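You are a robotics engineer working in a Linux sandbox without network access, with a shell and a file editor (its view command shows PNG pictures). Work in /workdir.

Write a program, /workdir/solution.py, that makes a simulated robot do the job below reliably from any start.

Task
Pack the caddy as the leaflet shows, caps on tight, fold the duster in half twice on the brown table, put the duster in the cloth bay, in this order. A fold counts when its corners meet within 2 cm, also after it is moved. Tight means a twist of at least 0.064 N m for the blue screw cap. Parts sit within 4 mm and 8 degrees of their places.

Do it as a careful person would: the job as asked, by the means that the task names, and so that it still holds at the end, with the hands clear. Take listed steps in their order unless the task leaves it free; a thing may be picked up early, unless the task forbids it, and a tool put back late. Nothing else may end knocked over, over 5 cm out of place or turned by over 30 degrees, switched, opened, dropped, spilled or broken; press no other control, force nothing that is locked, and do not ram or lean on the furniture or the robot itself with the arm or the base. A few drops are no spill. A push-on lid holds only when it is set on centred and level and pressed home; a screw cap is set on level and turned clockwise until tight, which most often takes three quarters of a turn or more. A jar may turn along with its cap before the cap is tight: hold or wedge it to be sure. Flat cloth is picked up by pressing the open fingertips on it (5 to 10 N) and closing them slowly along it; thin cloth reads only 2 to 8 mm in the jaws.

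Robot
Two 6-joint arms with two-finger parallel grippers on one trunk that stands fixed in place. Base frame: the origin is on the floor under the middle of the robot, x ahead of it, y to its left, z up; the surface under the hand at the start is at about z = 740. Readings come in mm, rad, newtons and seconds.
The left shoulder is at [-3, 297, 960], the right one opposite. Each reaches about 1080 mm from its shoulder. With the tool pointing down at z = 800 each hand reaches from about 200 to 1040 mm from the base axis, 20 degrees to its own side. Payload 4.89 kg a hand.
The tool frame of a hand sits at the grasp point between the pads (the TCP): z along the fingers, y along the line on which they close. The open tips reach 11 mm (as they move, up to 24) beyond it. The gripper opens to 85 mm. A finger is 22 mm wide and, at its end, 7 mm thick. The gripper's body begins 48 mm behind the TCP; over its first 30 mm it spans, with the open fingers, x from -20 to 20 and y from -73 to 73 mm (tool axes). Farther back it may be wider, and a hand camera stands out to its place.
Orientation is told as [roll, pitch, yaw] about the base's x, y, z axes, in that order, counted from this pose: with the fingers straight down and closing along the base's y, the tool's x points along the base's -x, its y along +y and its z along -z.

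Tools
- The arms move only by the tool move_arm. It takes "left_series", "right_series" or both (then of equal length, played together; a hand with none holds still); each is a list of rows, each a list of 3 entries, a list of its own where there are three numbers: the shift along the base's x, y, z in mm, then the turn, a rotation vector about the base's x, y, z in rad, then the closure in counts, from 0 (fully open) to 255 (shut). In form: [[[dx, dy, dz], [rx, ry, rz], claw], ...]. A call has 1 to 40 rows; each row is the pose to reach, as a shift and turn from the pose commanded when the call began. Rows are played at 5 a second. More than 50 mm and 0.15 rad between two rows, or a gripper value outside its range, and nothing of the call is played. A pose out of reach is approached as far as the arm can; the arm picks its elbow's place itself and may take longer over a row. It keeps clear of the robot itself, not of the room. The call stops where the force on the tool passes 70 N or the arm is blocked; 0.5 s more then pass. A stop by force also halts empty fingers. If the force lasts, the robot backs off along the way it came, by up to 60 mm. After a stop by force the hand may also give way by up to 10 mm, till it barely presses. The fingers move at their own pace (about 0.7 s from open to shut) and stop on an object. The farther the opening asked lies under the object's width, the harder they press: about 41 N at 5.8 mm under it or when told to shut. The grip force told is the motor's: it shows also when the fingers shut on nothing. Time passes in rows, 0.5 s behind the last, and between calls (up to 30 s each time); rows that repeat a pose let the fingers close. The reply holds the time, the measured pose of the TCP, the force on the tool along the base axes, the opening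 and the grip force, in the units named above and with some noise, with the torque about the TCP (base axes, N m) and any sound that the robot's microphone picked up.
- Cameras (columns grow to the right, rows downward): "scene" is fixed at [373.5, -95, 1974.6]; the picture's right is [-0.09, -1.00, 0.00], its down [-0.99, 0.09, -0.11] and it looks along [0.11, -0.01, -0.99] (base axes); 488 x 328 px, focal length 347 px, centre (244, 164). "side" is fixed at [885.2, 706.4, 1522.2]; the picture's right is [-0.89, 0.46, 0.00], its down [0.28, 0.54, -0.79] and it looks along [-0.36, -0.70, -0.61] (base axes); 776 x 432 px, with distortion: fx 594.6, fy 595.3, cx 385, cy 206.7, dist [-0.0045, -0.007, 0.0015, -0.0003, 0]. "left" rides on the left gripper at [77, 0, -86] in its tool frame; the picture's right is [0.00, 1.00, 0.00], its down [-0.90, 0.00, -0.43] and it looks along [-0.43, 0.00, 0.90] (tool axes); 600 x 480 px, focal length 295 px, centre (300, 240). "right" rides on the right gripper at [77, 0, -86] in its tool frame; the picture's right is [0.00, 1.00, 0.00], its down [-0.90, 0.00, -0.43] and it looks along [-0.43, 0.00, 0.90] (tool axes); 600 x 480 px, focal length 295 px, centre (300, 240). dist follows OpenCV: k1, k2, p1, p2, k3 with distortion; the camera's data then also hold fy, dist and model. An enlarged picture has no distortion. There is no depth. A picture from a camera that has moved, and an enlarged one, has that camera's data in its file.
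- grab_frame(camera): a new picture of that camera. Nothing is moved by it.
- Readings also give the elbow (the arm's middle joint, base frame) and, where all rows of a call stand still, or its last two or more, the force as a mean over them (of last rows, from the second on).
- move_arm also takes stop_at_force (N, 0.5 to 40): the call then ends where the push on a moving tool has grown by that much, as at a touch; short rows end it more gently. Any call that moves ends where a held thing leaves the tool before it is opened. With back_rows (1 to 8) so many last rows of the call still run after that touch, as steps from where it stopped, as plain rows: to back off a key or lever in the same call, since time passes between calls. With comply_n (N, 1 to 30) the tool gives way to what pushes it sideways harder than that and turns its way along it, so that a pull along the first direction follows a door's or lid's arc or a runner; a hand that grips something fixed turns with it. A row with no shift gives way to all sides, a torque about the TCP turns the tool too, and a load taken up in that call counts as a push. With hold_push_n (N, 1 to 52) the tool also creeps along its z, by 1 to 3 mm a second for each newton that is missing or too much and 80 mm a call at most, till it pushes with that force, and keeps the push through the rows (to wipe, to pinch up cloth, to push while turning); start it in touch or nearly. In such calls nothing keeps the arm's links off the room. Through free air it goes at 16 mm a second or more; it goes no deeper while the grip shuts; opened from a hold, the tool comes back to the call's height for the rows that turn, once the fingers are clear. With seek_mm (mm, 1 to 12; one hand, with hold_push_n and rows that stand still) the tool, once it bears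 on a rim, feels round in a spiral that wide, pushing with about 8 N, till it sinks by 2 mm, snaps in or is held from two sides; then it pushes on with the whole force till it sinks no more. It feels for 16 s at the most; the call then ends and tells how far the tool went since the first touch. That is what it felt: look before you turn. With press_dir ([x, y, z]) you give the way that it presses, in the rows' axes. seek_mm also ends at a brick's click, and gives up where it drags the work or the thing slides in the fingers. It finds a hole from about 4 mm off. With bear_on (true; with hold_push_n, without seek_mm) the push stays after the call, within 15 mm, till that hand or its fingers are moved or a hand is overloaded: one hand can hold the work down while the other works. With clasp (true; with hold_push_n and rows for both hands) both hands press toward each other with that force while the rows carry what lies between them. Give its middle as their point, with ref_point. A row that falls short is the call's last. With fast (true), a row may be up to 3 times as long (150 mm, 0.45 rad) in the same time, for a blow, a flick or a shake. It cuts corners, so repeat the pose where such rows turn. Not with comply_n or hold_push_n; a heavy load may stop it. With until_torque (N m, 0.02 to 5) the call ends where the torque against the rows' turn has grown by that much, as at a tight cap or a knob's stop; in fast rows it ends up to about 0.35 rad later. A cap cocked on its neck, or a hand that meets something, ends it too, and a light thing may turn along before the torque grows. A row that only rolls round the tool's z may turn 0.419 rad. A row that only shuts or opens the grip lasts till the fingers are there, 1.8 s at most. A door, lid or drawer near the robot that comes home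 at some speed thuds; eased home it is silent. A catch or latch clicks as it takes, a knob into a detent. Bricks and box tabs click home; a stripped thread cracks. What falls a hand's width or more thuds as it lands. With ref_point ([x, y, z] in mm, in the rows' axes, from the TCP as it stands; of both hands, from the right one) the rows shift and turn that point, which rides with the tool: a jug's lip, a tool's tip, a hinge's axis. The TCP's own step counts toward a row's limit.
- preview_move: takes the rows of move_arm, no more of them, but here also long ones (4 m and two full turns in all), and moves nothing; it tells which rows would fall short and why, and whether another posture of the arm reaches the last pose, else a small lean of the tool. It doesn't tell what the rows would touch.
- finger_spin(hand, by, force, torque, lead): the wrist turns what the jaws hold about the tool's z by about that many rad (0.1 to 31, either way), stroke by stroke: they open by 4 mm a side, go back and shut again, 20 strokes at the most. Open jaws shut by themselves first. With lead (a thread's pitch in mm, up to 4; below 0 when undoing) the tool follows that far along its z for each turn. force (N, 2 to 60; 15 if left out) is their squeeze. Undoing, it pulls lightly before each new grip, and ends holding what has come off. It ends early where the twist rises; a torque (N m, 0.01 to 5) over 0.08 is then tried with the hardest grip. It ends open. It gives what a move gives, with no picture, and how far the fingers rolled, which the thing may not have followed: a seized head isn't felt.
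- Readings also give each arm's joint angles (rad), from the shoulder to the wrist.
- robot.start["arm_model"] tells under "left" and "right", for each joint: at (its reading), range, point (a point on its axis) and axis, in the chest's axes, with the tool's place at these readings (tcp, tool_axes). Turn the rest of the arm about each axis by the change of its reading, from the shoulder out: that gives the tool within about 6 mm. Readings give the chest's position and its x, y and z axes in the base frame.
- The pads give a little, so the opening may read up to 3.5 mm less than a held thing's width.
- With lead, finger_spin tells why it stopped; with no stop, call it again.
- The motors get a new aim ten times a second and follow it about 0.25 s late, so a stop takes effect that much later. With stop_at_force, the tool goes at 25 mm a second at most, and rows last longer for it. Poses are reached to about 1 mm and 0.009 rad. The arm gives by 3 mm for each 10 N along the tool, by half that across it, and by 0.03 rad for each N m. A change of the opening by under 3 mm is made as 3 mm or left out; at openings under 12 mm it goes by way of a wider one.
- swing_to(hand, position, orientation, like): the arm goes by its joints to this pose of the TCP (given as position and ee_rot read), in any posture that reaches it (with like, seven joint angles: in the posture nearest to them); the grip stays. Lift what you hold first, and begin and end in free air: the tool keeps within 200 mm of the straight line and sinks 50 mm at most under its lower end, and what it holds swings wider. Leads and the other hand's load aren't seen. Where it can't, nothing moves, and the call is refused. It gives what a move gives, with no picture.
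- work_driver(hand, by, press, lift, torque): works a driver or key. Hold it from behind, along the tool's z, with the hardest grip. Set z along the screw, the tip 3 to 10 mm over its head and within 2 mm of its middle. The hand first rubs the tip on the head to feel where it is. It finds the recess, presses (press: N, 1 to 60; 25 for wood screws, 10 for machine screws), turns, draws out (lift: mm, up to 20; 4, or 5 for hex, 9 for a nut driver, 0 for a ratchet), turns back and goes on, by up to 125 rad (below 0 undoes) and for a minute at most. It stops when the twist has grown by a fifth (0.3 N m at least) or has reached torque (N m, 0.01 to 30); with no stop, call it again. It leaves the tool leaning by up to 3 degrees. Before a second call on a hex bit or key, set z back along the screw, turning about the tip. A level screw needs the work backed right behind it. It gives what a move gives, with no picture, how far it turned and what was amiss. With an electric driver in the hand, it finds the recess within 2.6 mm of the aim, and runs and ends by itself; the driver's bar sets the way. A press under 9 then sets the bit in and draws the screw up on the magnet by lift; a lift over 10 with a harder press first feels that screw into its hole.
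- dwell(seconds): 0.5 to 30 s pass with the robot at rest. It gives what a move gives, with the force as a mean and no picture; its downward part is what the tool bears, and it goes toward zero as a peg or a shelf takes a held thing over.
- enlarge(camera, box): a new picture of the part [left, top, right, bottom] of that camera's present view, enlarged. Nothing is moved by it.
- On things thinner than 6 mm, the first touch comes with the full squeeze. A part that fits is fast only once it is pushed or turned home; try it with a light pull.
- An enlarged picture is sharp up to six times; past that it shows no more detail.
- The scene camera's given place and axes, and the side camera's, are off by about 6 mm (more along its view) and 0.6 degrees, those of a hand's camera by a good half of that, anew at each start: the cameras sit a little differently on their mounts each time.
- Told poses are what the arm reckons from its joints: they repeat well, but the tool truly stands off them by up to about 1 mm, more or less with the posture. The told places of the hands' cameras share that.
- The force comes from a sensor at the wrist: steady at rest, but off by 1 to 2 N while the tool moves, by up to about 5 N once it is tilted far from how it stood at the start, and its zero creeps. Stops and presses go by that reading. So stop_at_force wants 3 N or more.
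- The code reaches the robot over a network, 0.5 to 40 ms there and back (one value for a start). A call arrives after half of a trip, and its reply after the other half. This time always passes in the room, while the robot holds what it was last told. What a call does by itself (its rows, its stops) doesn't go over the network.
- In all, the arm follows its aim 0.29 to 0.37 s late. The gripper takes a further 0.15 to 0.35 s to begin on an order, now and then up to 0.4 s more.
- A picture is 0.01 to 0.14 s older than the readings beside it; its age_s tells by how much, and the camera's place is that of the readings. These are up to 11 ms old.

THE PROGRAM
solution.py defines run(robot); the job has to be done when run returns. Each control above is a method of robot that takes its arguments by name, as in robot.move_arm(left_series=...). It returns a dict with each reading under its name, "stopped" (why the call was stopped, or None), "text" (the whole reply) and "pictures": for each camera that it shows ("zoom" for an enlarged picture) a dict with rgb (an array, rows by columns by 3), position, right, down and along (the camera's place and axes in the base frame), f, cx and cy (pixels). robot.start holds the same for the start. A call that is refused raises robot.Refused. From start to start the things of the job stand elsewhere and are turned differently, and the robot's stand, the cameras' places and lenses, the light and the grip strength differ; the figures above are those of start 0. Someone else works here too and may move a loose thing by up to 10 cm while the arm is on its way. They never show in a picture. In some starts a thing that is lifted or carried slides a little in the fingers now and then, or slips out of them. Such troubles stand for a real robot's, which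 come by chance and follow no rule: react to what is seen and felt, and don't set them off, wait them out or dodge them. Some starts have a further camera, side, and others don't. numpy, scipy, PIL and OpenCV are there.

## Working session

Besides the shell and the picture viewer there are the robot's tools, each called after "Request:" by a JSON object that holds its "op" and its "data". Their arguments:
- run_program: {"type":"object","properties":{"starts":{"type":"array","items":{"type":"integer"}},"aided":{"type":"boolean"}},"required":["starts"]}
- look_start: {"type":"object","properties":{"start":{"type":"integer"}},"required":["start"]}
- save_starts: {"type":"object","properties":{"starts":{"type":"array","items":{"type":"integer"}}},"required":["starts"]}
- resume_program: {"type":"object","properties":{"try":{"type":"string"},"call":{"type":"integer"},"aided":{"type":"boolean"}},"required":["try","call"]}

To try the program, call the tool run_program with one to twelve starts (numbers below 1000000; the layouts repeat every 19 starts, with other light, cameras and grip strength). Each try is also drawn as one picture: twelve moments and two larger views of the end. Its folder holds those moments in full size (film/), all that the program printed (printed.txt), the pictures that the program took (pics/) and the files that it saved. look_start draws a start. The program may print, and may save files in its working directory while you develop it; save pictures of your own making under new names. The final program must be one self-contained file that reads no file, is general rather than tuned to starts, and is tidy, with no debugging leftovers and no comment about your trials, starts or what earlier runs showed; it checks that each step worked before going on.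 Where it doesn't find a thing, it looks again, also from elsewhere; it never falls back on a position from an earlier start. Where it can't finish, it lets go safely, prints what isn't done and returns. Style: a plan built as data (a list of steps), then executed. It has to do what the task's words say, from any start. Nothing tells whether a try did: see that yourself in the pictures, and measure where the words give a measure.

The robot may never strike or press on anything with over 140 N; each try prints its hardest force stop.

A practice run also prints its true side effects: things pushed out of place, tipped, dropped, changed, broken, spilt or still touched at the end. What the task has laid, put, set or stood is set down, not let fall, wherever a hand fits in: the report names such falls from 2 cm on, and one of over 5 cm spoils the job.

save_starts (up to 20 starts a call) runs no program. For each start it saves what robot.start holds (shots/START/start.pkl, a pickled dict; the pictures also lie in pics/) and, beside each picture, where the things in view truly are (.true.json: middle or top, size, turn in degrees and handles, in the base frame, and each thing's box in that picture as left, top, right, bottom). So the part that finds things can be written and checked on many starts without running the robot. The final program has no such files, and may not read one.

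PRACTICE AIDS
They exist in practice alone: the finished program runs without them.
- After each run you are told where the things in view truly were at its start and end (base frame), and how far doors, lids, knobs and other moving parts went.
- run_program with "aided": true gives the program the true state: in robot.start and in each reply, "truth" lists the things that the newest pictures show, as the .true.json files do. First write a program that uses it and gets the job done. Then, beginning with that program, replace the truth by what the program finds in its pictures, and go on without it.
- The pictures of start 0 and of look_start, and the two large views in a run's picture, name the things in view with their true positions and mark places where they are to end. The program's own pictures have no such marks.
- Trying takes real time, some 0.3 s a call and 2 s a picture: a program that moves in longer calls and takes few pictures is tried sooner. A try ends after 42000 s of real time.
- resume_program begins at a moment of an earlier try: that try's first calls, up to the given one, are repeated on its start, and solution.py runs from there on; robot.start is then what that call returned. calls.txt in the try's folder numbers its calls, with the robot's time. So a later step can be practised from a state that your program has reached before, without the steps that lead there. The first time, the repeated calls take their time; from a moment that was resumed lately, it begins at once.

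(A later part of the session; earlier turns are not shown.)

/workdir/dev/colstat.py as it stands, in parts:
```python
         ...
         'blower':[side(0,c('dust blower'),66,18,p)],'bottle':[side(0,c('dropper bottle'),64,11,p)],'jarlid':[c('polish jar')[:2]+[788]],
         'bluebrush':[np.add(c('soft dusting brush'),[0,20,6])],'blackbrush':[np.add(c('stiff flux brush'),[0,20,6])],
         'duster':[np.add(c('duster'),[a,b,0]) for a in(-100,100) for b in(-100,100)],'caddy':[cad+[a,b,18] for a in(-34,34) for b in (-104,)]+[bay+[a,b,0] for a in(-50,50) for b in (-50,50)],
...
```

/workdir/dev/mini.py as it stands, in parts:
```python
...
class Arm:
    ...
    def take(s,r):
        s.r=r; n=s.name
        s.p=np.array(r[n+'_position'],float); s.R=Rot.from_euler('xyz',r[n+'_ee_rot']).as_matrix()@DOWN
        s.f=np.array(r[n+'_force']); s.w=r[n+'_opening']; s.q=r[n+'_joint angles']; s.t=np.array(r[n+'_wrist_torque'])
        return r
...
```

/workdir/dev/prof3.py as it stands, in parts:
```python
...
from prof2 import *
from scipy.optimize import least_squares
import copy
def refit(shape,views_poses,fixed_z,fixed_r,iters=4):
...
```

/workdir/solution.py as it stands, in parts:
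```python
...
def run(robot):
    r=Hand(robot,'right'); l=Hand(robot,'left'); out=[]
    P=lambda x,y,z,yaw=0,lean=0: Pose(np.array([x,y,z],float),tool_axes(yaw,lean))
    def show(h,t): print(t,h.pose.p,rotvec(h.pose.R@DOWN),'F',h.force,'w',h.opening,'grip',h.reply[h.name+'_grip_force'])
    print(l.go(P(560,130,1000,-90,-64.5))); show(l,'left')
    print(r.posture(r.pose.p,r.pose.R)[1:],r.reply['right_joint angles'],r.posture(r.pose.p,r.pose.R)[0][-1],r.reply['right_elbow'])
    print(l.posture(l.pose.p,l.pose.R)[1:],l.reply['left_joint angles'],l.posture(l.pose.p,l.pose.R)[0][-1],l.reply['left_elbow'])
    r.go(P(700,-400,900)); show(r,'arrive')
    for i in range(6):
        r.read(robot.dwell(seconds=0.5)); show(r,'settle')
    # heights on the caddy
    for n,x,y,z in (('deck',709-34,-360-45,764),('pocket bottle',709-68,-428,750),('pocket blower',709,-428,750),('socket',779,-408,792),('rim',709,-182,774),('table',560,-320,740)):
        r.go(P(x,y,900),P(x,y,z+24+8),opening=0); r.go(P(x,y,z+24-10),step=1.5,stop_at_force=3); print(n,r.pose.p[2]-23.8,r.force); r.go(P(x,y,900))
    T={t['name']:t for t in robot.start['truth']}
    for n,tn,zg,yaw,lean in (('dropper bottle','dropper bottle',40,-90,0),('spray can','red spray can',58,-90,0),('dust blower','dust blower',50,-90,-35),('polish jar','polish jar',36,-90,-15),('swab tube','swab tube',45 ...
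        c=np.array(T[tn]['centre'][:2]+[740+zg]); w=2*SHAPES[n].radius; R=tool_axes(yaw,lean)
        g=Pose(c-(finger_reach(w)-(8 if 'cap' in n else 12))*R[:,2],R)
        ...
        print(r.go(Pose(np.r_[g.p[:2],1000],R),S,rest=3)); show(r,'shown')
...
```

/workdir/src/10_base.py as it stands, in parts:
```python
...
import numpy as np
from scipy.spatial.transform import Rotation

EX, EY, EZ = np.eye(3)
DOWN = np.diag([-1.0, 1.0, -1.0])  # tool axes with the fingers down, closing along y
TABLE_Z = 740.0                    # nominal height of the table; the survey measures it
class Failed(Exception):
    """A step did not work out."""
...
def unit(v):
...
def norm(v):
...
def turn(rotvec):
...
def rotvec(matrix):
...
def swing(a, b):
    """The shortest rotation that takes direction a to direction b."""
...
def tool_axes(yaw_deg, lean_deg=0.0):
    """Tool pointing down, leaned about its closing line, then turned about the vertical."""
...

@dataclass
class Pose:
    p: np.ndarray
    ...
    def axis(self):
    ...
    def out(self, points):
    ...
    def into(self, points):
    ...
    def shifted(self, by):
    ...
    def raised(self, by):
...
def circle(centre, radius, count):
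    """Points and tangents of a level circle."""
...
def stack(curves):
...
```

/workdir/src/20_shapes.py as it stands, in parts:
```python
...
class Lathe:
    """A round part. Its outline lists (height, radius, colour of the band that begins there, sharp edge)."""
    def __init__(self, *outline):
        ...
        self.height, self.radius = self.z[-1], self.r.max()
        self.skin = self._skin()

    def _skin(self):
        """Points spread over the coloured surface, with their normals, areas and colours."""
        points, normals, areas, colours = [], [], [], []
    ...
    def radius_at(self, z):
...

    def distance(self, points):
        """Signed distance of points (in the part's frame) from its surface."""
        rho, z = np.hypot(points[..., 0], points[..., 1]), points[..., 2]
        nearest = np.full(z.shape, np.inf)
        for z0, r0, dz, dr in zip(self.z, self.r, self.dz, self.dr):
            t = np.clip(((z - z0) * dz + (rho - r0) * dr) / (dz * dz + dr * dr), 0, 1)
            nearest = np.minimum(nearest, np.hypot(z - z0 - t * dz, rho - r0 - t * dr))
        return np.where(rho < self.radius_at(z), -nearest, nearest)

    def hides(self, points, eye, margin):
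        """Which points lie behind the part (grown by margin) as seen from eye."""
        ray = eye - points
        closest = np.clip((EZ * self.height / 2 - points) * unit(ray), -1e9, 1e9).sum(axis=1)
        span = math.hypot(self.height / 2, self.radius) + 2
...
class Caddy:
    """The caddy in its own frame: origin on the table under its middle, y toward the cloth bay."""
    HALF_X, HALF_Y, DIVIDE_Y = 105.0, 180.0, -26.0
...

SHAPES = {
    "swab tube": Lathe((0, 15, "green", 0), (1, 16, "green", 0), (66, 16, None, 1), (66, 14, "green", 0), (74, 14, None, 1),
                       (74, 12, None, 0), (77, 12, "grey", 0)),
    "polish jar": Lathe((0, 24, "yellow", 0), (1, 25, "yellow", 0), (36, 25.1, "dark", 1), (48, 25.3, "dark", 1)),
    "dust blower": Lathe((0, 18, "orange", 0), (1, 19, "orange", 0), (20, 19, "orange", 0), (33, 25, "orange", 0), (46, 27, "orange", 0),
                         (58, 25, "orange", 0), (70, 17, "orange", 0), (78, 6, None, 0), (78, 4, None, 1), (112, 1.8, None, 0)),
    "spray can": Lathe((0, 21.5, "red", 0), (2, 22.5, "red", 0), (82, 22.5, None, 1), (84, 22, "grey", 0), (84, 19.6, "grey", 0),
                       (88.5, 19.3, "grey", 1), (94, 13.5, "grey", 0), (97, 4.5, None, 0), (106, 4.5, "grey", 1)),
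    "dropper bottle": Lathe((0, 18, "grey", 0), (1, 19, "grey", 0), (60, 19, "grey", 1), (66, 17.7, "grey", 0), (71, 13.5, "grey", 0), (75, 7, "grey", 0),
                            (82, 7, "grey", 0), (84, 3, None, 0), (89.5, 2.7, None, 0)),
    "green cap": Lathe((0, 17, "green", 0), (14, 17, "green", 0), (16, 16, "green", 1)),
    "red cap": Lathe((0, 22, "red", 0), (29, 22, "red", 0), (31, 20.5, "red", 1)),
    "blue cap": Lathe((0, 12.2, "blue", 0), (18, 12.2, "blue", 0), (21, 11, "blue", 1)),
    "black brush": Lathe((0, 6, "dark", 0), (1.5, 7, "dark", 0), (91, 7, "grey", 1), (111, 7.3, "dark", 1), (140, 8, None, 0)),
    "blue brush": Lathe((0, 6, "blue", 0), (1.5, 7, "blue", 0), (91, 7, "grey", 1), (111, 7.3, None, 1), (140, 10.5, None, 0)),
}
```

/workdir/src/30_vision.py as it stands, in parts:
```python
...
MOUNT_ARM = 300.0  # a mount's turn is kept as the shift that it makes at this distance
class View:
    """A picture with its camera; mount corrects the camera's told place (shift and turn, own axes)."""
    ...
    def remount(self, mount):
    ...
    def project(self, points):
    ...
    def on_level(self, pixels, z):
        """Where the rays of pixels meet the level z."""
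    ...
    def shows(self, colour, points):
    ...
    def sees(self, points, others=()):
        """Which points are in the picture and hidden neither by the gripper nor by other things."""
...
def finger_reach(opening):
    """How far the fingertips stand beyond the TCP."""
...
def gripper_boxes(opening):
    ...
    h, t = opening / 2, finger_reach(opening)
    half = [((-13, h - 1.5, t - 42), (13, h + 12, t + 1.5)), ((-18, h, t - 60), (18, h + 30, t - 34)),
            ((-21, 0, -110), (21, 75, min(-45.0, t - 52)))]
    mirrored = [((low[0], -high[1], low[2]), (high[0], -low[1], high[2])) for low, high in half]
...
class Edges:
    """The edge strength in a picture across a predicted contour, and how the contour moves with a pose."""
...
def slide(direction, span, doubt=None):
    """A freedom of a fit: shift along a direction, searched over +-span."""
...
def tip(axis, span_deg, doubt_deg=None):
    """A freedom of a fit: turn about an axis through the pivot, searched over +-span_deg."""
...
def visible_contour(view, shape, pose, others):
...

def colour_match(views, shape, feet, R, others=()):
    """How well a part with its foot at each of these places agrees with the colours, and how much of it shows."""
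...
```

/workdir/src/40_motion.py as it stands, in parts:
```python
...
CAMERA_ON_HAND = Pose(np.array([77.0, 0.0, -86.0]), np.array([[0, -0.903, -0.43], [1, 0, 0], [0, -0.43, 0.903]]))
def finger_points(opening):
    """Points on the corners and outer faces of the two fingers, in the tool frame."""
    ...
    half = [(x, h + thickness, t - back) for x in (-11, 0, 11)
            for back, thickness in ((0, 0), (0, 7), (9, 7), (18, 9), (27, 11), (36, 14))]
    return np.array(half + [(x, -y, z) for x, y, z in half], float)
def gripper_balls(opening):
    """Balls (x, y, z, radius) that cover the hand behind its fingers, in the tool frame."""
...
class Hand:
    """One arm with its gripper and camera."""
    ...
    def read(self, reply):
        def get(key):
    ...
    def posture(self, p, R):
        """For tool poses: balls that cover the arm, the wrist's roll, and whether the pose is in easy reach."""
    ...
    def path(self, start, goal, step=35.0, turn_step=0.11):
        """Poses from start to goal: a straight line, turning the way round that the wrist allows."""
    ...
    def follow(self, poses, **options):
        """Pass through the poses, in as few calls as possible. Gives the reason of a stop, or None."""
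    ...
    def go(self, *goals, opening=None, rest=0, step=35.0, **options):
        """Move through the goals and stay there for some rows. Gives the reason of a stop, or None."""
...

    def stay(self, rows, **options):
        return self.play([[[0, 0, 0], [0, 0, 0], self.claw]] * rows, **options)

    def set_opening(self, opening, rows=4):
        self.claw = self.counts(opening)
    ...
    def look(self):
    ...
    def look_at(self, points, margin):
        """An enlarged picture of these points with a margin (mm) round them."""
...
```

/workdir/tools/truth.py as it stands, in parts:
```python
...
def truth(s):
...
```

View /workdir/view/a.png

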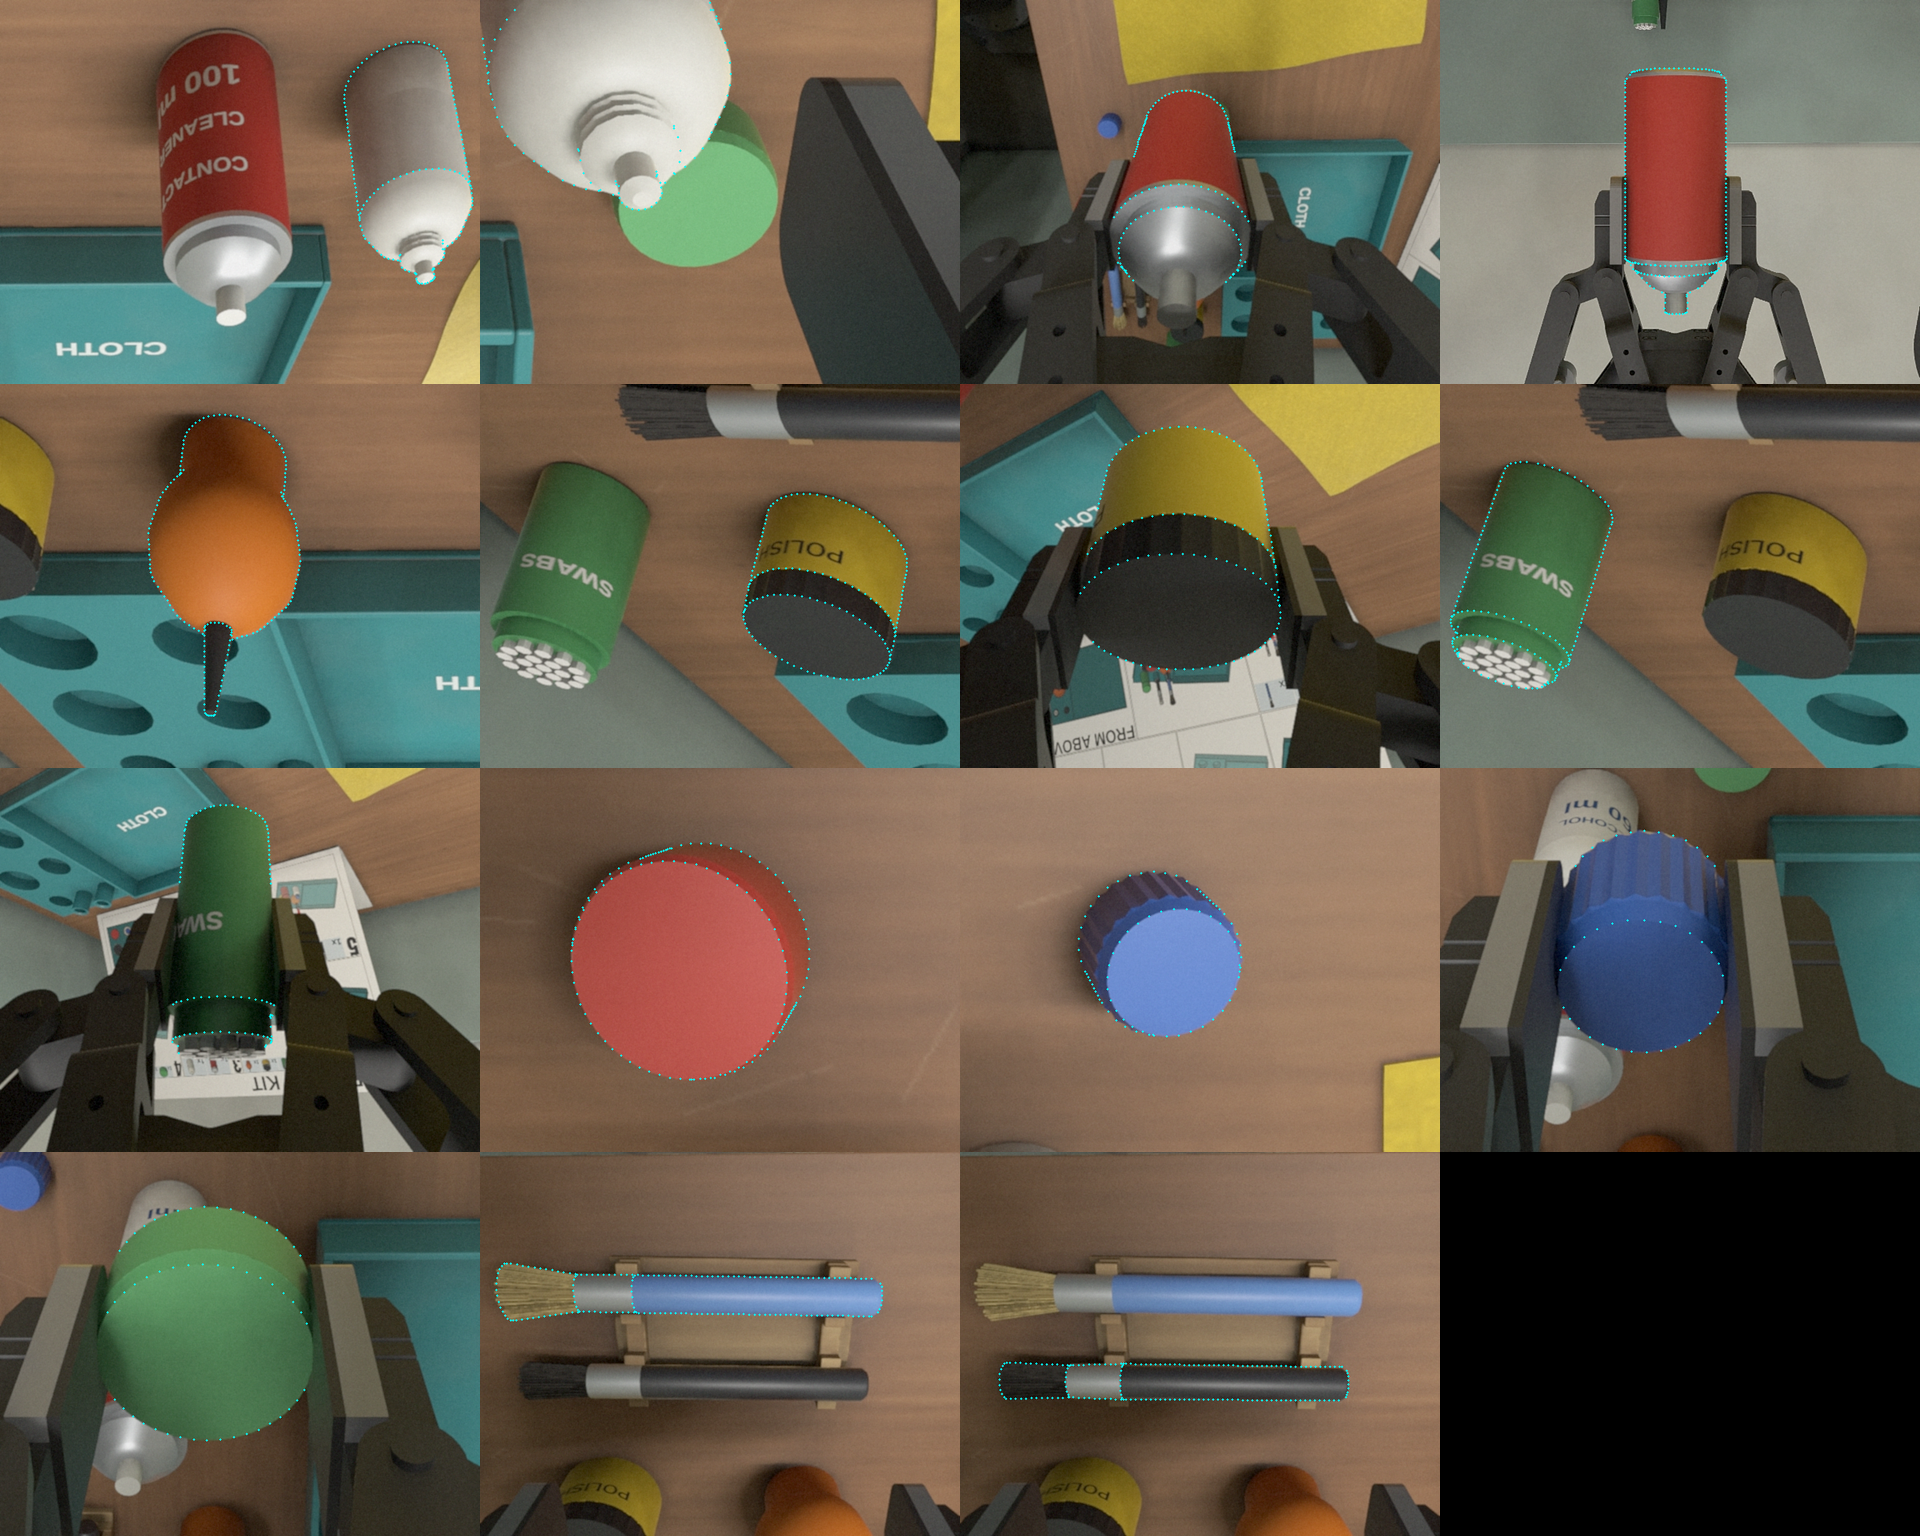

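```bash
cd /workdir; python3 - <<'E'
s=open('src/20_shapes.py').read()
s=s[:s.index('SHAPES = {')]+'''CADDY = Caddy()


@dataclass
class Part:
    """A loose part: its shape, how it is gripped, and where it is now (pose of its foot, if known)."""
    shape: Lathe
    grip_at: float        # height on the part at which the pads bear
    toe: float            # the fingers stay this far above its foot
    squeeze: float        # the jaws are told to close this far under its width
    give: float = 2.0     # the opening may read this far under its width
    stands: bool = True   # how it waits on the table: standing or lying
    pose: Pose = None
    packed: bool = False

    @property
    def width(self):
        return 2 * float(self.shape.radius_at(self.grip_at))


def make_parts():
    """The parts in the order in which they are searched for: tall ones first, as they hide others."""
    def brush(handle, bristles, spread):
        return Lathe((0, 5.8, handle, 0), (1.7, 7, handle, 0), (92, 7, "grey", 1), (114, 7, bristles, 1),
                     (140, spread, None, 0))

    can = Lathe((0, 20.5, "red", 0), (2.5, 22.5, "red", 0), (82, 22.5, None, 1), (84, 21.5, "grey", 0),
                (84, 19.6, "grey", 0), (88, 19.2, "grey", 1), (94, 12.8, "grey", 0), (98, 5, None, 0), (106, 5, "grey", 1))
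    blower = Lathe((0, 18.3, "orange", 0), (1, 19, "orange", 0), (20, 19, "orange", 0), (33, 24.8, "orange", 0),
                   (45.5, 27, "orange", 0), (58, 25, "orange", 0), (70, 17, "orange", 0), (78.5, 6.5, None, 0),
                   (78.5, 4.5, None, 1), (112, 1.8, None, 0))
    tube = Lathe((0, 15.3, "green", 0), (0.7, 16, "green", 0), (66, 16, None, 1), (66, 13.8, "green", 0),
                 (74, 13.8, None, 1), (74, 12, None, 0), (77, 12, "grey", 0))
    jar = Lathe((0, 23.7, "yellow", 0), (1.3, 25, "yellow", 0), (36.5, 25.1, "dark", 1), (48, 25, "dark", 1))
    bottle = Lathe((0, 18, "grey", 0), (1, 19, "grey", 0), (60, 19, "grey", 1), (64, 18.7, "grey", 0), (71, 14.7, "grey", 0),
                   (75.5, 7.3, "grey", 0), (82, 7.3, "grey", 0), (85, 3, None, 0), (89.5, 3, None, 0))
    return {
        "spray can": Part(can, 64, 30, 8),
        "dust blower": Part(blower, 46, 26, 12, give=13),
        "swab tube": Part(tube, 48, 26, 8),
        "polish jar": Part(jar, 37, 22, 8),
        "dropper bottle": Part(bottle, 46, 26, 8, give=5),
        "red cap": Part(Lathe((0, 22, "red", 0), (28.5, 22, "red", 0), (31, 21, "red", 1)), 18, 4, 8, give=6),
        "green cap": Part(Lathe((0, 17, "green", 0), (14, 17, "green", 0), (16, 16.2, "green", 1)), 10, 2.5, 8),
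        "blue brush": Part(brush("blue", None, 10.5), 68, 52, 8, stands=False),
        "black brush": Part(brush("dark", "dark", 7.7), 68, 52, 8, stands=False),
        "blue cap": Part(Lathe((0, 12.2, "blue", 0), (17.5, 12.3, "blue", 0), (21, 11, "blue", 1)), 12, 3, 8),
    }

'''
s=s.replace('''        self.skin = self._skin()
''','''        self.skin = self._skin()
        heights = np.linspace(0, self.height, int(self.height / 8) + 2)
        self.rings = np.vstack([circle(EZ * z, self.radius_at(np.clip(z, 0.1, self.height - 0.1)), 10)[0] for z in heights])
''')
s=s.replace('''        rho, z = np.hypot(points[..., 0], points[..., 1]), points[..., 2]
        nearest = np.full(z.shape, np.inf)
        for z0, r0, dz, dr in zip(self.z, self.r, self.dz, self.dr):
            t = np.clip(((z - z0) * dz + (rho - r0) * dr) / (dz * dz + dr * dr), 0, 1)
            nearest = np.minimum(nearest, np.hypot(z - z0 - t * dz, rho - r0 - t * dr))
        return np.where(rho < self.radius_at(z), -nearest, nearest)
''','''        rho, z = np.hypot(points[..., 0], points[..., 1]), points[..., 2]
        result = np.maximum(rho - self.radius, np.maximum(-z, z - self.height))
        near = result < 60
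        rho, z, nearest = rho[near], z[near], np.inf
        for z0, r0, dz, dr in zip(self.z, self.r, self.dz, self.dr):
            t = np.clip(((z - z0) * dz + (rho - r0) * dr) / (dz * dz + dr * dr), 0, 1)
            nearest = np.minimum(nearest, np.hypot(z - z0 - t * dz, rho - r0 - t * dr))
        result[near] = np.where(rho < self.radius_at(z), -nearest, nearest)
        return result
''')
s=s.replace("closest = np.clip((EZ * self.height / 2 - points) * unit(ray), -1e9, 1e9).sum(axis=1)","closest = ((EZ * self.height / 2 - points) * unit(ray)).sum(axis=1)")
s=s.replace('''    def distance(self, points):
        x, y, d, t = self.HALF_X''','''    def floor(self, points):
        """Height of what lies under points: the table, the deck or the floor of the bay."""
        inside = (np.abs(points[..., 0]) < self.HALF_X) & (np.abs(points[..., 1]) < self.HALF_Y)
        return inside * np.where(points[..., 1] < self.DIVIDE_Y, self.DECK_Z, self.BAY_Z)

    def distance(self, points):
        x, y, d, t = self.HALF_X''')
open('src/20_shapes.py','w').write(s)

s=open('src/30_vision.py').read()
s=s.replace('''    half = [((-13, h - 1.5, t - 42), (13, h + 12, t + 1.5)), ((-18, h, t - 60), (18, h + 30, t - 34)),
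            ((-21, 0, -110), (21, 75, min(-45.0, t - 52)))]''','''    half = [((-12.5, h - 1, t - 42), (12.5, h + 14, t + 1.5)), ((-19, h - 3, -110), (19, h + 32, t - 37)),
            ((-21, 0, -110), (21, 75, -51))]''')
i=s.index('def colour_match')
s=s[:i]+'''def colour_match(views, shape, feet, R, others=None):
    """How well a part with its foot at each of these places agrees with the colours, and how much of it shows.

    Without others, the test is the quick one: fewer points, and only the part's middle has to be in sight.
    """
    points, normals, areas, colours = (column[::3] if others is None else column for column in shape.skin)
    points, normals = feet[:, None] + points @ R.T, normals @ R.T
    hit, seen, whole = np.zeros(points.shape[:2]), np.zeros(points.shape[:2]), np.zeros(len(feet))
    for view in views:
        facing = np.maximum((unit(view.eye - points) * normals).sum(axis=-1), 0) * areas
        if others is None:
            weight = facing * view.sees(points.mean(axis=1))[:, None]
        else:
            weight = facing * view.sees(points.reshape(-1, 3), others).reshape(facing.shape)
        seen += weight
        whole = np.maximum(whole, facing.sum(axis=1))
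        for colour in set(colours):
            band = colours == colour
            hit[:, band] += weight[:, band] * view.shows(colour, points[:, band])
    # Each colour has to show for itself, however small its band.
    bands = [(hit[:, colours == c].sum(axis=1), seen[:, colours == c].sum(axis=1) + 1e-6) for c in set(colours)]
    score = sum(h / np.sqrt(s) for h, s in bands) / sum(np.sqrt(s) for _, s in bands)
    return score, seen.sum(axis=1) / whole


def calibrate(sightings, caddy, deck_z=None):
    """Solve for the camera's mount and the caddy's pose from (view, caddy pose as fitted in it alone)."""
    matches = []
    for view, pose in sightings:
        points, tangents = visible_contour(view, CADDY, pose, ())
        edges = Edges(view, points, tangents, np.zeros((1, 6)), pose.p, 3)
        offsets, found = edges.nearest(2.5)
        pixels = edges.pixels + offsets[:, None] * edges.normals
        matches.append((view, pose.into(points)[found], pixels[found], edges.normals[found]))

    def caddy_at(x):
        return Pose(caddy.p + x[6:9], turn(EZ * x[9] / MOUNT_ARM) @ caddy.R)

    def residuals(x):
        pose, result = caddy_at(x), [0.3 * x[:6]]
        for view, points, pixels, normals in matches:
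            view.remount(x[:6])
            result.append(((view.project(pose.out(points)) - pixels) * normals).sum(axis=1))
        if deck_z is not None:
            result.append(np.full(200, 3 * (pose.p[2] + CADDY.DECK_Z - deck_z)))
        return np.concatenate(result)

    x = least_squares(residuals, np.zeros(10)).x
    solution = least_squares(residuals, x, loss="soft_l1", f_scale=0.5)
    return solution.x[:6], caddy_at(solution.x), float(np.median(np.abs(solution.fun)))

'''
open('src/30_vision.py','w').write(s)
s=open('src/10_base.py').read()
s=s.replace("from scipy.spatial.transform","from scipy.optimize import least_squares\nfrom scipy.spatial.transform")
s=s.replace('''@dataclass
class Pose:''','''def frame_along(axis):
    """Axes with z along the given direction and a level y."""
    y = unit(np.cross(EZ, axis)) if abs(axis[2]) < 0.5 else swing(EZ, axis)[:, 1]
    return np.c_[np.cross(y, axis), y, axis]


def heading(angle_deg):
    return np.array([math.cos(math.radians(angle_deg)), math.sin(math.radians(angle_deg)), 0.0])


@dataclass
class Pose:''')
open('src/10_base.py','w').write(s)
s=open('src/40_motion.py').read()
s=s.replace("for back, thickness in ((0, 0), (0, 7), (9, 7), (18, 9), (27, 11), (36, 14))]","for back, thickness in ((0, 0), (0, 7), (6, 12), (15, 13.5), (25, 13.5), (36, 13.5))]")
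s=s.replace('''    def stay(self, rows''','''    def creep(self, shift, step, force):
        """Move straight by shift at an even pace until a touch. Tells whether there was one."""
        count = max(1, math.ceil(norm(shift) / step))
        return bool(self.follow([self.pose.shifted(shift * i / count) for i in range(1, count + 1)], stop_at_force=force))

    def stay(self, rows''')
open('src/40_motion.py','w').write(s)
E
cat > src/50_station.py <<'E'

# ------------------------------------------------------------------------- what is where, and room

WALL_GAP = 8.0          # between the table's right edge and the wall
LEAFLET_SLOPE = 0.35    # the leaflet stands behind the caddy and leans back by this much
LEAFLET_HEIGHT = 270.0
REST_HEIGHT = 19.0      # axis of a brush on the brush rest
ARM_RADIUS = 50.0
ROOMY = 10.0            # clearance beyond this is worth nothing more
#                    point looked at (caddy frame), distance, yaw, lean
CALIBRATION_VIEWS = [((0, -60, 24), 290, 0, 0), ((0, -100, 24), 230, -90, -25), ((0, -60, 24), 240, -150, 10),
                     ((0, -60, 24), 220, 0, -20), ((0, -100, 24), 230, 90, 30)]
SURVEY_VIEWS = [((-150, -70, 0), 380, 0, 5), ((-150, 190, 0), 380, 0, 5), ((-150, -60, 0), 360, -90, -10),
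                ((-40, -60, 0), 400, 0, 10), ((-100, 330, 0), 420, 0, 0), ((-200, 60, 0), 330, 60, 15)]


class Station:
    """Both hands, and what is known of the table and the things on it."""

    def __init__(self, robot):
        self.robot = robot
        self.left, self.right = Hand(robot, "left"), Hand(robot, "right")
        self.parts = make_parts()
        self.caddy = None
        self.wall = -CADDY.HALF_Y - 60  # the wall's y in the caddy's frame, until it is measured
        self.front = -CADDY.HALF_X - 230

    @property
    def table_z(self):
        return self.caddy.p[2]

    def things(self, but=()):
        return [(p.shape, p.pose) for name, p in self.parts.items() if p.pose is not None and name not in but]

    def room_distance(self, points):
        """Distance of points from the wall and from the space that the leaflet may take."""
        u, v, h = np.moveaxis(self.caddy.into(points), -1, 0)
        face = (CADDY.HALF_X + 4 + LEAFLET_SLOPE * np.minimum(h, LEAFLET_HEIGHT) - u) * 0.94
        return np.minimum(v - self.wall, np.maximum(face, np.maximum(h - LEAFLET_HEIGHT, v - 350)))

    def distance(self, points, but=()):
        nearest = np.minimum(self.room_distance(points), CADDY.distance(self.caddy.into(points)))
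        for shape, pose in self.things(but):
            nearest = np.minimum(nearest, shape.distance(pose.into(points)))
        return nearest

    def clearance(self, hand, poses, opening, but=(), load=None):
        """Free room round the hand, its arm and its load (points in the tool frame) at each pose."""
        p, R = np.array([x.p for x in poses]), np.array([x.R for x in poses])

        def placed(points):
            return p[:, None] + np.einsum("nij,kj->nki", R, points)

        fingers = finger_points(opening) if load is None else np.vstack([finger_points(opening), load])
        balls = gripper_balls(opening)
        centres = placed(balls[:, :3])
        body = np.minimum(self.distance(centres, but), centres[..., 2] - self.table_z) - balls[:, 3]
        arm, _, easy = hand.posture(p, R)
        arm = np.minimum(self.room_distance(arm), arm[..., 2] - self.table_z - 150) - ARM_RADIUS
        tips = self.distance(placed(fingers), but) + 2
        return np.where(easy, np.minimum(np.minimum(tips.min(axis=1), body.min(axis=1)), arm.min(axis=1)), -99.0)

    def route(self, hand, goal, opening, but=(), load=None):
        """Corners of a way to goal: up, across at the least height that is free, and down."""
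        start, away = hand.pose, self.caddy.R[:, 1]
        ends = self.clearance(hand, [start, goal], opening, but, load)
        best, best_room = None, -np.inf
        lowest = max(start.p[2], goal.p[2])
        for rise, aside in sorted(itertools.product((0, 25, 50, 80, 120, 160), (0, 50, 110, 180)), key=sum):
            up, over = (x.raised(lowest + rise - x.p[2]) for x in (start, goal))
            corners = [up, up.shifted(away * aside), over.shifted(away * aside), over, goal]
            across = [x for a, b in zip(corners[:3], corners[1:4]) for x in hand.path(a, b, 20.0)]
            room = self.clearance(hand, across, opening, but, load)
            from_end = np.min([[norm(x.p - e.p) + 150 * norm(rotvec(x.R @ e.R.T)) for x in across] for e in (up, over)], axis=0)
            room = (room - np.minimum(14.0, min(ends.min(), 14.0) - 1 + from_end / 10)).min()
            if room > best_room:
                best, best_room = corners, room
            if room >= 0:
                break
        if best_room < -9:
            raise Failed("no free way for the hand")
        return [b for a, b in zip([start] + best, best) if norm(a.p - b.p) + 100 * norm(a.R - b.R) > 0.5] or [goal]

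    def travel(self, goal, opening=None, hand=None, rest=2):
        """Take an empty hand to a pose."""
        hand = hand or self.right
        stopped = hand.go(*self.route(hand, goal, max(hand.opening, opening or 0)), opening=opening, rest=rest, step=45)
        if stopped:
            raise Failed(f"the {hand.name} hand did not get there: {stopped}")

    def viewpoint(self, target, distance, yaw, lean):
        """A pose of the right hand, clear of the room, whose camera has the target above the fingers."""
        R = self.caddy.R @ tool_axes(yaw, lean)
        eye = target - distance * R @ CAMERA_ON_HAND.R @ unit([0, -0.17, 1])
        pose = Pose(eye - R @ CAMERA_ON_HAND.p, R)
        pose = pose.raised(max(0.0, self.table_z + 175 - pose.p[2]))
        shifts = sorted(itertools.product((0, -40, -80, -130, 50), range(0, 150, 20), (0, 30, 60)), key=norm)
        poses = [pose.shifted(self.caddy.R @ s) for s in shifts]
        room = self.clearance(self.right, poses, 85.0)
        return poses[int(np.argmax(np.minimum(room, 15)))]

    def look_from(self, target, distance, yaw, lean):
        self.travel(self.viewpoint(self.caddy.out(target), distance, yaw, lean), opening=85)
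        return self.right.look()

    # ---- the caddy and the table

    def spot_caddy(self, pictures):
        """The caddy's rough pose from the first picture that shows all of it."""
        for picture in pictures:
            view = View(picture)
            count, labels, stats, _ = cv2.connectedComponentsWithStats(view.mask("teal").astype(np.uint8))
            for label in 1 + np.argsort(-stats[1:, cv2.CC_STAT_AREA])[:3]:
                mask = cv2.morphologyEx((labels == label).astype(np.uint8), cv2.MORPH_OPEN, np.ones((3, 3), np.uint8))
                pixels = np.argwhere(mask)[:, ::-1] + 0.5
                if len(pixels) < 200:
                    continue
                middle, size, angle = cv2.minAreaRect(view.on_level(pixels, TABLE_Z + 20)[:, :2].astype(np.float32))
                if abs(max(size) - 2 * CADDY.HALF_Y - 8) < 30 and abs(min(size) - 2 * CADDY.HALF_X - 8) < 35:
                    yaw = (angle + (90 if size[0] > size[1] else 0) + 90) % 180 - 90
                    return Pose(np.array([*middle, TABLE_Z]), turn(EZ * math.radians(yaw)))
        return None

    def park_left(self):
        hand = self.left
        high = max(hand.pose.p[2], TABLE_Z + 330)
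        hand.go(hand.pose.raised(high - hand.pose.p[2]), Pose(np.array([420.0, 380.0, high]), DOWN), opening=85, step=45)

    def find_caddy(self):
        pictures = self.robot.start["pictures"]
        self.caddy = self.spot_caddy([pictures[c] for c in ("scene", "right", "side", "left") if c in pictures])
        self.park_left()
        for x, y in ((400, -380), (520, -300), (420, -150)):
            if self.caddy is None:
                self.right.go(Pose(np.array([x, y, TABLE_Z + 380]), DOWN), rest=2)
                self.caddy = self.spot_caddy([self.robot.grab_frame(camera=c)["pictures"][c] for c in ("right", "scene")])
        if self.caddy is None:
            raise Failed("the caddy was not found")

    def calibrate_camera(self):
        """Measure the caddy's pose and the right camera's true mount, from several sides and one touch."""
        hand, sightings, span = self.right, [], 28
        deck = [(x, y, CADDY.DECK_Z) for x in (-CADDY.HALF_X, CADDY.HALF_X) for y in (-CADDY.HALF_Y, CADDY.DIVIDE_Y)]
        for target, *where in CALIBRATION_VIEWS:
            self.travel(self.viewpoint(self.caddy.out(target), *where), opening=85, rest=4)
            view = hand.look_at(self.caddy.out(deck), span)
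            middle = self.caddy.out(np.mean(deck, axis=0))
            pose, _ = fit([view], CADDY, self.caddy, [slide(EX, span), slide(EY, span), tip(EZ, span / 7)], pivot=middle)
            pose, quality = fit([view], CADDY, pose, [slide(EX, 3), slide(EY, 3), slide(EZ, 6), tip(EZ, 0, 2),
                                                     tip(EX, 0, 1), tip(EY, 0, 1)], pivot=middle)
            if quality > 0.45:
                sightings.append((view, pose))
                hand.mount, self.caddy, _ = calibrate(sightings, self.caddy)
                span = 14
        if len(sightings) < 3:
            raise Failed("the caddy could not be measured")
        spot = Pose(self.caddy.out((-34, -104, CADDY.DECK_Z + finger_reach(0) + 7)), self.caddy.R @ tool_axes(0))
        spot = spot.shifted(self.caddy.R[:, 1] * 58)
        self.travel(spot.raised(40), opening=0, rest=0)
        hand.go(spot, step=20)
        touched = hand.creep(-14 * EZ, 1.0, 3.5)
        deck_z = hand.pose.p[2] - finger_reach(0) if touched else None
        hand.go(spot.raised(60))
        hand.mount, self.caddy, misfit = calibrate(sightings, self.caddy, deck_z)
        if misfit > 1.0:
            raise Failed("the views of the caddy disagree")

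    def measure_table(self, views):
        """Find the table's right edge, behind which the wall stands."""
        ys = np.arange(-CADDY.HALF_Y - 30, -CADDY.HALF_Y - 200, -1.0)
        points = self.caddy.out(np.stack(np.broadcast_arrays(np.arange(-280.0, 100, 10), ys[:, None], 0.0), axis=-1))
        seen = [view.sees(points) for view in views]
        brown = sum((s & view.shows("brown", points)).sum(axis=1) for s, view in zip(seen, views))
        beyond = np.flatnonzero(brown < 0.25 * sum(s.sum(axis=1) for s in seen))
        if len(beyond):
            self.wall = ys[beyond[0]] - WALL_GAP

    # ---- the parts

    def postures(self, part, standing):
        """The ways a part can rest: (axes, offset of its foot from the spot on the floor under its middle)."""
        if standing:
            return [(np.eye(3), np.zeros(3))]
        shape = part.shape
        heights = [shape.radius] if part.stands else [REST_HEIGHT, part.width / 2 + 1]
        return [(frame_along(heading(a)), EZ * h - heading(a) * shape.height / 2) for a in range(0, 360, 10) for h in heights]

    def refine(self, name, views, pose, span):
        """Fit a resting part near a pose. Gives the pose and a score from its edges and colours."""
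        shape, others = self.parts[name].shape, self.things([name])
        others = [(s, p) for s, p in others if norm((p.p - pose.p)[:2]) < 220]
        freedoms = [slide(EX, span), slide(EY, span)] + ([] if pose.axis[2] > 0.7 else [tip(EZ, min(span, 6))])
        pose, quality = fit(views, shape, pose, freedoms, others, pivot=pose.out(EZ * shape.height / 2))
        colour, shown = colour_match(views, shape, pose.p[None], pose.R, others)
        return pose, float(quality * colour[0] * min(1.0, shown[0] / 0.5))

    def search(self, name, views, standing):
        """Look for a part all over the table. Gives its pose or None."""
        part = self.parts[name]
        shape, others = part.shape, self.things([name])
        spots = np.stack(np.broadcast_arrays(np.arange(self.front, CADDY.HALF_X + 10, 4)[:, None],
                                             np.arange(self.wall + 10, 620, 4), 0.0), axis=-1).reshape(-1, 3)
        spots[:, 2] = CADDY.floor(spots)
        spots = self.caddy.out(spots)
        postures = self.postures(part, standing)
        middles = spots + postures[0][1] + postures[0][0][:, 2] * shape.height / 2
        likely = np.any([view.sees(middles) & view.shows(c, middles) for view in views for c in set(shape.skin[3])], axis=0)
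        for other, pose in others:
            likely &= other.distance(pose.into(middles)) > 0.6 * float(shape.radius_at(shape.height / 2))
        spots = spots[likely]
        if not len(spots):
            return None
        scores = np.array([colour_match(views, shape, spots + offset, R)[0] for R, offset in postures])
        best, best_score = None, 0.3
        for _ in range(6):
            i, j = np.unravel_index(np.argmax(scores), scores.shape)
            if scores[i, j] < max(0.4, best_score):
                break
            scores[:, np.linalg.norm(spots - spots[j], axis=1) < 10] = 0
            pose, score = self.refine(name, views, Pose(spots[j] + postures[i][1], postures[i][0]), 7)
            if score > best_score:
                best, best_score = pose, score
        return best

    def survey(self):
        """Find the caddy, the wall and all the parts."""
        self.find_caddy()
        self.calibrate_camera()
        views = [self.look_from(*where) for where in SURVEY_VIEWS[:3]]
        self.measure_table(views)
        for name, part in self.parts.items():
            part.pose = self.search(name, views, part.stands)
        for name, part in self.parts.items():
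            if part.pose is None:
                self.find_again(name)

    def find_again(self, name):
        """Look for a part from one place after another, also for one that has fallen over."""
        part = self.parts[name]
        part.pose, views = None, []
        for where in SURVEY_VIEWS:
            views = views[-2:] + [self.look_from(*where)]
            for standing in (part.stands, not part.stands):
                if part.pose is None and len(views) > 1:
                    part.pose = self.search(name, views, standing)
            if part.pose is not None:
                return
        raise Failed(f"the {name} was not found")

    def gone(self, view):
        """The loose parts that should show in a picture where they were, and don't."""
        names = []
        for name, part in self.parts.items():
            if part.pose is not None and not part.packed:
                colour, shown = colour_match([view], part.shape, part.pose.p[None], part.pose.R, self.things([name]))
                if shown[0] > 0.6 and colour[0] < 0.35:
                    names.append(name)
        return names

E
cat > dev/hooks.py <<'E'

# ======================= development hooks (not part of the final program)
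import pickle, time, functools, os
np.set_printoptions(precision=2,suppress=True,linewidth=170)
TN={'dropper bottle':'dropper bottle','spray can':'red spray can','dust blower':'dust blower','polish jar':'polish jar','swab tube':'swab tube','blue cap':'blue screw cap','red cap':'red snap cap','green cap':'green push cap','blue brush':'soft dusting brush','black brush':'stiff flux brush'}
LOG=open('log.txt','w'); TRUE={}; NCALL=[0]; NOW=[0.0]; T0=time.time(); DUMP=[]
def log(*a):
    print('[%d %.0fs]'%(NCALL[0],NOW[0]),*[('%.2f'%x if isinstance(x,(float,np.floating)) else x) for x in a],file=LOG,flush=True)
class Spy:
    def __init__(s,r):
        s.r=r; s.start=r.start; s.Refused=r.Refused; s.note(r.start)
    def note(s,r):
        for t in r.get('truth') or []: TRUE[t['name']]=t
        NOW[0]=r.get('time_s',NOW[0])
    def __getattr__(s,n):
        def call(**k):
            r=getattr(s.r,n)(**k); NCALL[0]+=1; s.note(r)
            opts={a:b for a,b in k.items() if 'series' not in a and a not in('camera','box')}
            extra=[l for l in r['text'].split('\n') if l and not l.startswith(('left_','right_','chest','time_s','right joints','left joints','taken','stopped'))]
            if opts or r['stopped'] or extra:
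                h='left' if 'left_series' in k and 'right_series' not in k else 'right'
                log('   ',n,opts,'->',(r['stopped'] or '')[:110],extra or '',*([np.array(r[h+'_position']),'F',np.array(r[h+'_force']),'Tz',r[h+'_wrist_torque'][2],'w',r[h+'_opening']] if h+'_position' in r else []))
            return r
        return call
def brief(x):
    if isinstance(x,Pose): return 'P(%s ax %s)'%(x.p,x.axis)
    if isinstance(x,(float,np.floating)): return '%.2f'%x
    if isinstance(x,(tuple,list)): return '('+', '.join(brief(y) for y in x[:6])+')'
    if isinstance(x,View): return 'view'
    if isinstance(x,(Hand,Station,Lathe,Caddy,Part)): return getattr(x,'name','.')
    return str(x)[:90]
def trace(cls,*names):
    for n in names:
        def wrap(f,n=n):
            @functools.wraps(f)
            def g(*a,**k):
                t=time.process_time()
                try: r=f(*a,**k)
                except Exception as e: log(n,[x for x in a if isinstance(x,str)],'RAISED',repr(e)); raise
                nm=[x for x in a if isinstance(x,str)]; tr=TRUE.get(TN.get(nm[0])) if nm else None
                log(n,*nm,'->',brief(r),('true %s t%s'%(tr['centre'],tr['tilt']) if tr else ''),'(%.1fs)'%(time.process_time()-t) if time.process_time()-t>1 else '')
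                return r
            return g
        if cls is None: globals()[n]=wrap(globals()[n])
        else: setattr(cls,n,wrap(getattr(cls,n)))
def vdict(v):
    return dict(rgb=cv2.imencode('.png',v.rgb)[1],position=v.told.p,right=v.told.R[:,0],down=v.told.R[:,1],along=v.told.R[:,2],f=v.focal[0],cx=v.centre[0],cy=v.centre[1],cam=(v.camera.p,v.camera.R),hand=v.hand and (v.hand.p,v.hand.R),w=v.opening,call=getattr(v,'call',0))
VIEWS={}
_vi=View.__init__
def _init(s,*a,**k):
    _vi(s,*a,**k); s.call=NCALL[0]; VIEWS[s.call]=vdict(s)
View.__init__=_init
_fit=fit
def fit(views,shape,pose,freedoms,others=(),pivot=None):
    r=_fit(views,shape,pose,freedoms,others,pivot)
    if len(views)==1 and views[0].focal[0]>296:
        v=views[0]; im=(255*(v.rgb/255.)**.75).astype(np.uint8)
        for u in v.project(visible_contour(v,shape,r[0],others)[0]): cv2.circle(im,(int(u[0]),int(u[1])),1,(0,255,255),-1)
        cv2.putText(im,'q%.2f'%r[1],(5,470),0,.6,(255,255,0),2); cv2.imwrite('fit_%03d_%s.jpg'%(v.call,'c' if shape is CADDY else '%d'%shape.height),im[...,::-1])
    return r
def save(st,tag='state'):
    pickle.dump(dict(caddy=st.caddy and (st.caddy.p,st.caddy.R),wall=st.wall,mount=st.right.mount,parts={n:(p.pose and (p.pose.p,p.pose.R),p.packed) for n,p in st.parts.items()}),open(tag+'.pkl','wb'))
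def done(st):
    save(st); pickle.dump(VIEWS,open('views.pkl','wb')); log('END real %.0fs'%(time.time()-T0))
def report(st):
    log('caddy',st.caddy.p,'yaw',math.degrees(rotvec(st.caddy.R)[2]),'wall',st.wall,'mount',st.right.mount,'true bay',TRUE.get('cloth bay',{}).get('top'))
    for n,p in st.parts.items():
        t=TRUE.get(TN[n]); c=None if p.pose is None else p.pose.out(EZ*p.shape.height/2)
        log('  ',n,c,'err',None if c is None or not t else c-t['centre'])
E
cat > dev/e4.py <<'E'
trace(None,'calibrate'); trace(Station,'search','find_again','spot_caddy')
def run(robot):
    st=Station(Spy(robot))
    try: st.survey(); report(st)
    finally: done(st)
E
cat src/[1-5]*.py dev/hooks.py dev/e4.py > solution.py
cat > dev/t1.py <<'E'
import sys,pickle,time; sys.path.insert(0,'/workdir/tools'); from truth import truth
import glob
exec(''.join(open(f).read() for f in sorted(glob.glob('/workdir/src/[1-5]*.py'))))
np.set_printoptions(precision=1,suppress=True,linewidth=170)
TN={'dropper bottle':'dropper bottle','spray can':'red spray can','dust blower':'dust blower','polish jar':'polish jar','swab tube':'swab tube','blue cap':'blue screw cap','red cap':'red snap cap','green cap':'green push cap','blue brush':'soft dusting brush','black brush':'stiff flux brush'}
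class R: pass
for s in range(19):
    r=R(); r.start=pickle.load(open(f'/workdir/shots/{s}/start.pkl','rb')); T=truth(s); st=Station(r)
    true=np.array(T['cloth bay']['top'])-[0,77,6]; out=[]
    for c in ('scene','right','side'):
        p=st.spot_caddy([r.start['pictures'][c]]); out.append(None if p is None else np.r_[(p.p-true)[:2],np.degrees(rotvec(p.R)[2])])
    st.caddy=Pose(true); v=View(r.start['pictures']['right'],hand=st.right.pose,opening=85); t=time.time(); st.measure_table([v]); res=[]
    for n,p in st.parts.items():
        p.pose=st.search(n,[v],p.stands); res.append('-' if p.pose is None else '%d'%norm(p.pose.out(EZ*p.shape.height/2)-T[TN[n]]['centre']))
    print(s,*out,'wall',st.wall,res,'%.1fs'%(time.time()-t))
E
python3 dev/t1.py
```

```text
0 [-8.3  1.6 -0.5] [-2.6 -3.8  0.5] [-11.1   8.3  -0.4] wall -264.0 ['11', '8', '4', '7', '-', '10', '14', '13', '13', '13'] 2.0s
1 [ 0.4 -1.8 -0.4] [4.8 5.3 0.1] [ 2.6  6.8 -0.4] wall -260.0 ['1', '1', '2', '1', '-', '1', '0', '1', '84', '2'] 2.1s
2 [ 0.1  6.8 -0.1] [5.5 6.  0.1] [-3.5  7.6 -0.1] wall -258.0 ['2', '3', '454', '3', '195', '2', '2', '12', '87', '2'] 2.0s
3 [ 10.  -12.3   0.2] [4.2 1.1 0.1] [6.6 1.3 0.1] wall -261.0 ['1', '1', '2', '1', '-', '0', '1', '13', '4', '-'] 1.4s
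4 [-4.6  6.9 -0.5] [-1.2  9.  -0.3] [  0.4 -12.7  -0.1] wall -250.0 ['3', '5', '7', '6', '4', '3', '5', '12', '12', '4'] 1.5s
5 [ 5.2 -4.4  0.4] [8.3 0.8 1.2] None wall -262.0 ['3', '3', '10', '5', '-', '3', '4', '6', '13', '3'] 1.6s
6 [-9.  14.4  0.1] None [ 0.1 10.7 -0.1] wall -263.0 ['143', '10', '13', '10', '-', '203', '7', '20', '17', '8'] 1.4s
7 [ -2.  -24.3  -0.5] [8.5 7.8 0.1] [-4.2 10.   0.2] wall -258.0 ['-', '3', '457', '3', '3', '3', '2', '1', '106', '4'] 2.0s
8 [16.5 -4.1 -0.6] [8.  9.3 0. ] [-7.4 16.2  0.3] wall -254.0 ['6', '5', '4', '5', '5', '4', '5', '5', '8', '5'] 1.5s
9 [16.1 -6.8 -0.9] None [-7.2  2.1  0.1] wall -252.0 ['5', '5', '6', '6', '5', '4', '6', '13', '13', '5'] 1.4s
10 [6.3 1.5 0.7] [ 5.3 -4.5 -0.5] [-3.   9.6 -0.1] wall -265.0 ['5', '4', '5', '-', '328', '5', '5', '13', '100', '7'] 1.8s
11 [-0.5 -6.9 -0.1] [ 6.2  1.6 -0.1] [ 1.  17.1  0. ] wall -260.0 ['3', '3', '1', '1', '-', '3', '-', '13', '12', '3'] 1.8s
12 [14.2  0.1  0.1] None [2.1 2.5 0.1] wall -218.0 ['321', '-', '-', '-', '-', '-', '12', '27', '5', '314'] 0.9s
13 [ 2.8 -9.5 -0.2] None [3.9 3.8 0.1] wall -252.0 ['-', '3', '406', '4', '-', '1', '2', '13', '12', '0'] 1.4s
14 [-3.4 -2.8  0.5] [-2.1  1.4  0.4] [-10.4  26.7  -0.1] wall -257.0 ['4', '3', '3', '2', '-', '3', '4', '11', '112', '5'] 2.2s
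15 [ 1.2 -8.7  0.5] [ 2.9  1.6 -0.3] None wall -255.0 ['-', '1', '1', '1', '3', '2', '1', '13', '100', '-'] 1.6s
16 [ 1.8  8.6 -0.7] [ 7.8  0.7 -0.7] [ 1.2  9.9 -0.2] wall -259.0 ['3', '2', '1', '1', '-', '3', '245', '11', '97', '5'] 2.1s
17 [ 9.6 -2.7 -0.2] [-19.2   2.7  -0.4] [ 0.4 23.4 -0. ] wall -254.0 ['11', '10', '-', '7', '-', '6', '6', '11', '146', '8'] 1.5s
18 [11.   2.8 -0.4] [ 1.1  1.8 -0. ] [-5.8 30.7  0.2] wall -260.0 ['3', '3', '3', '1', '4', '3', '5', '11', '11', '3'] 1.6s
```

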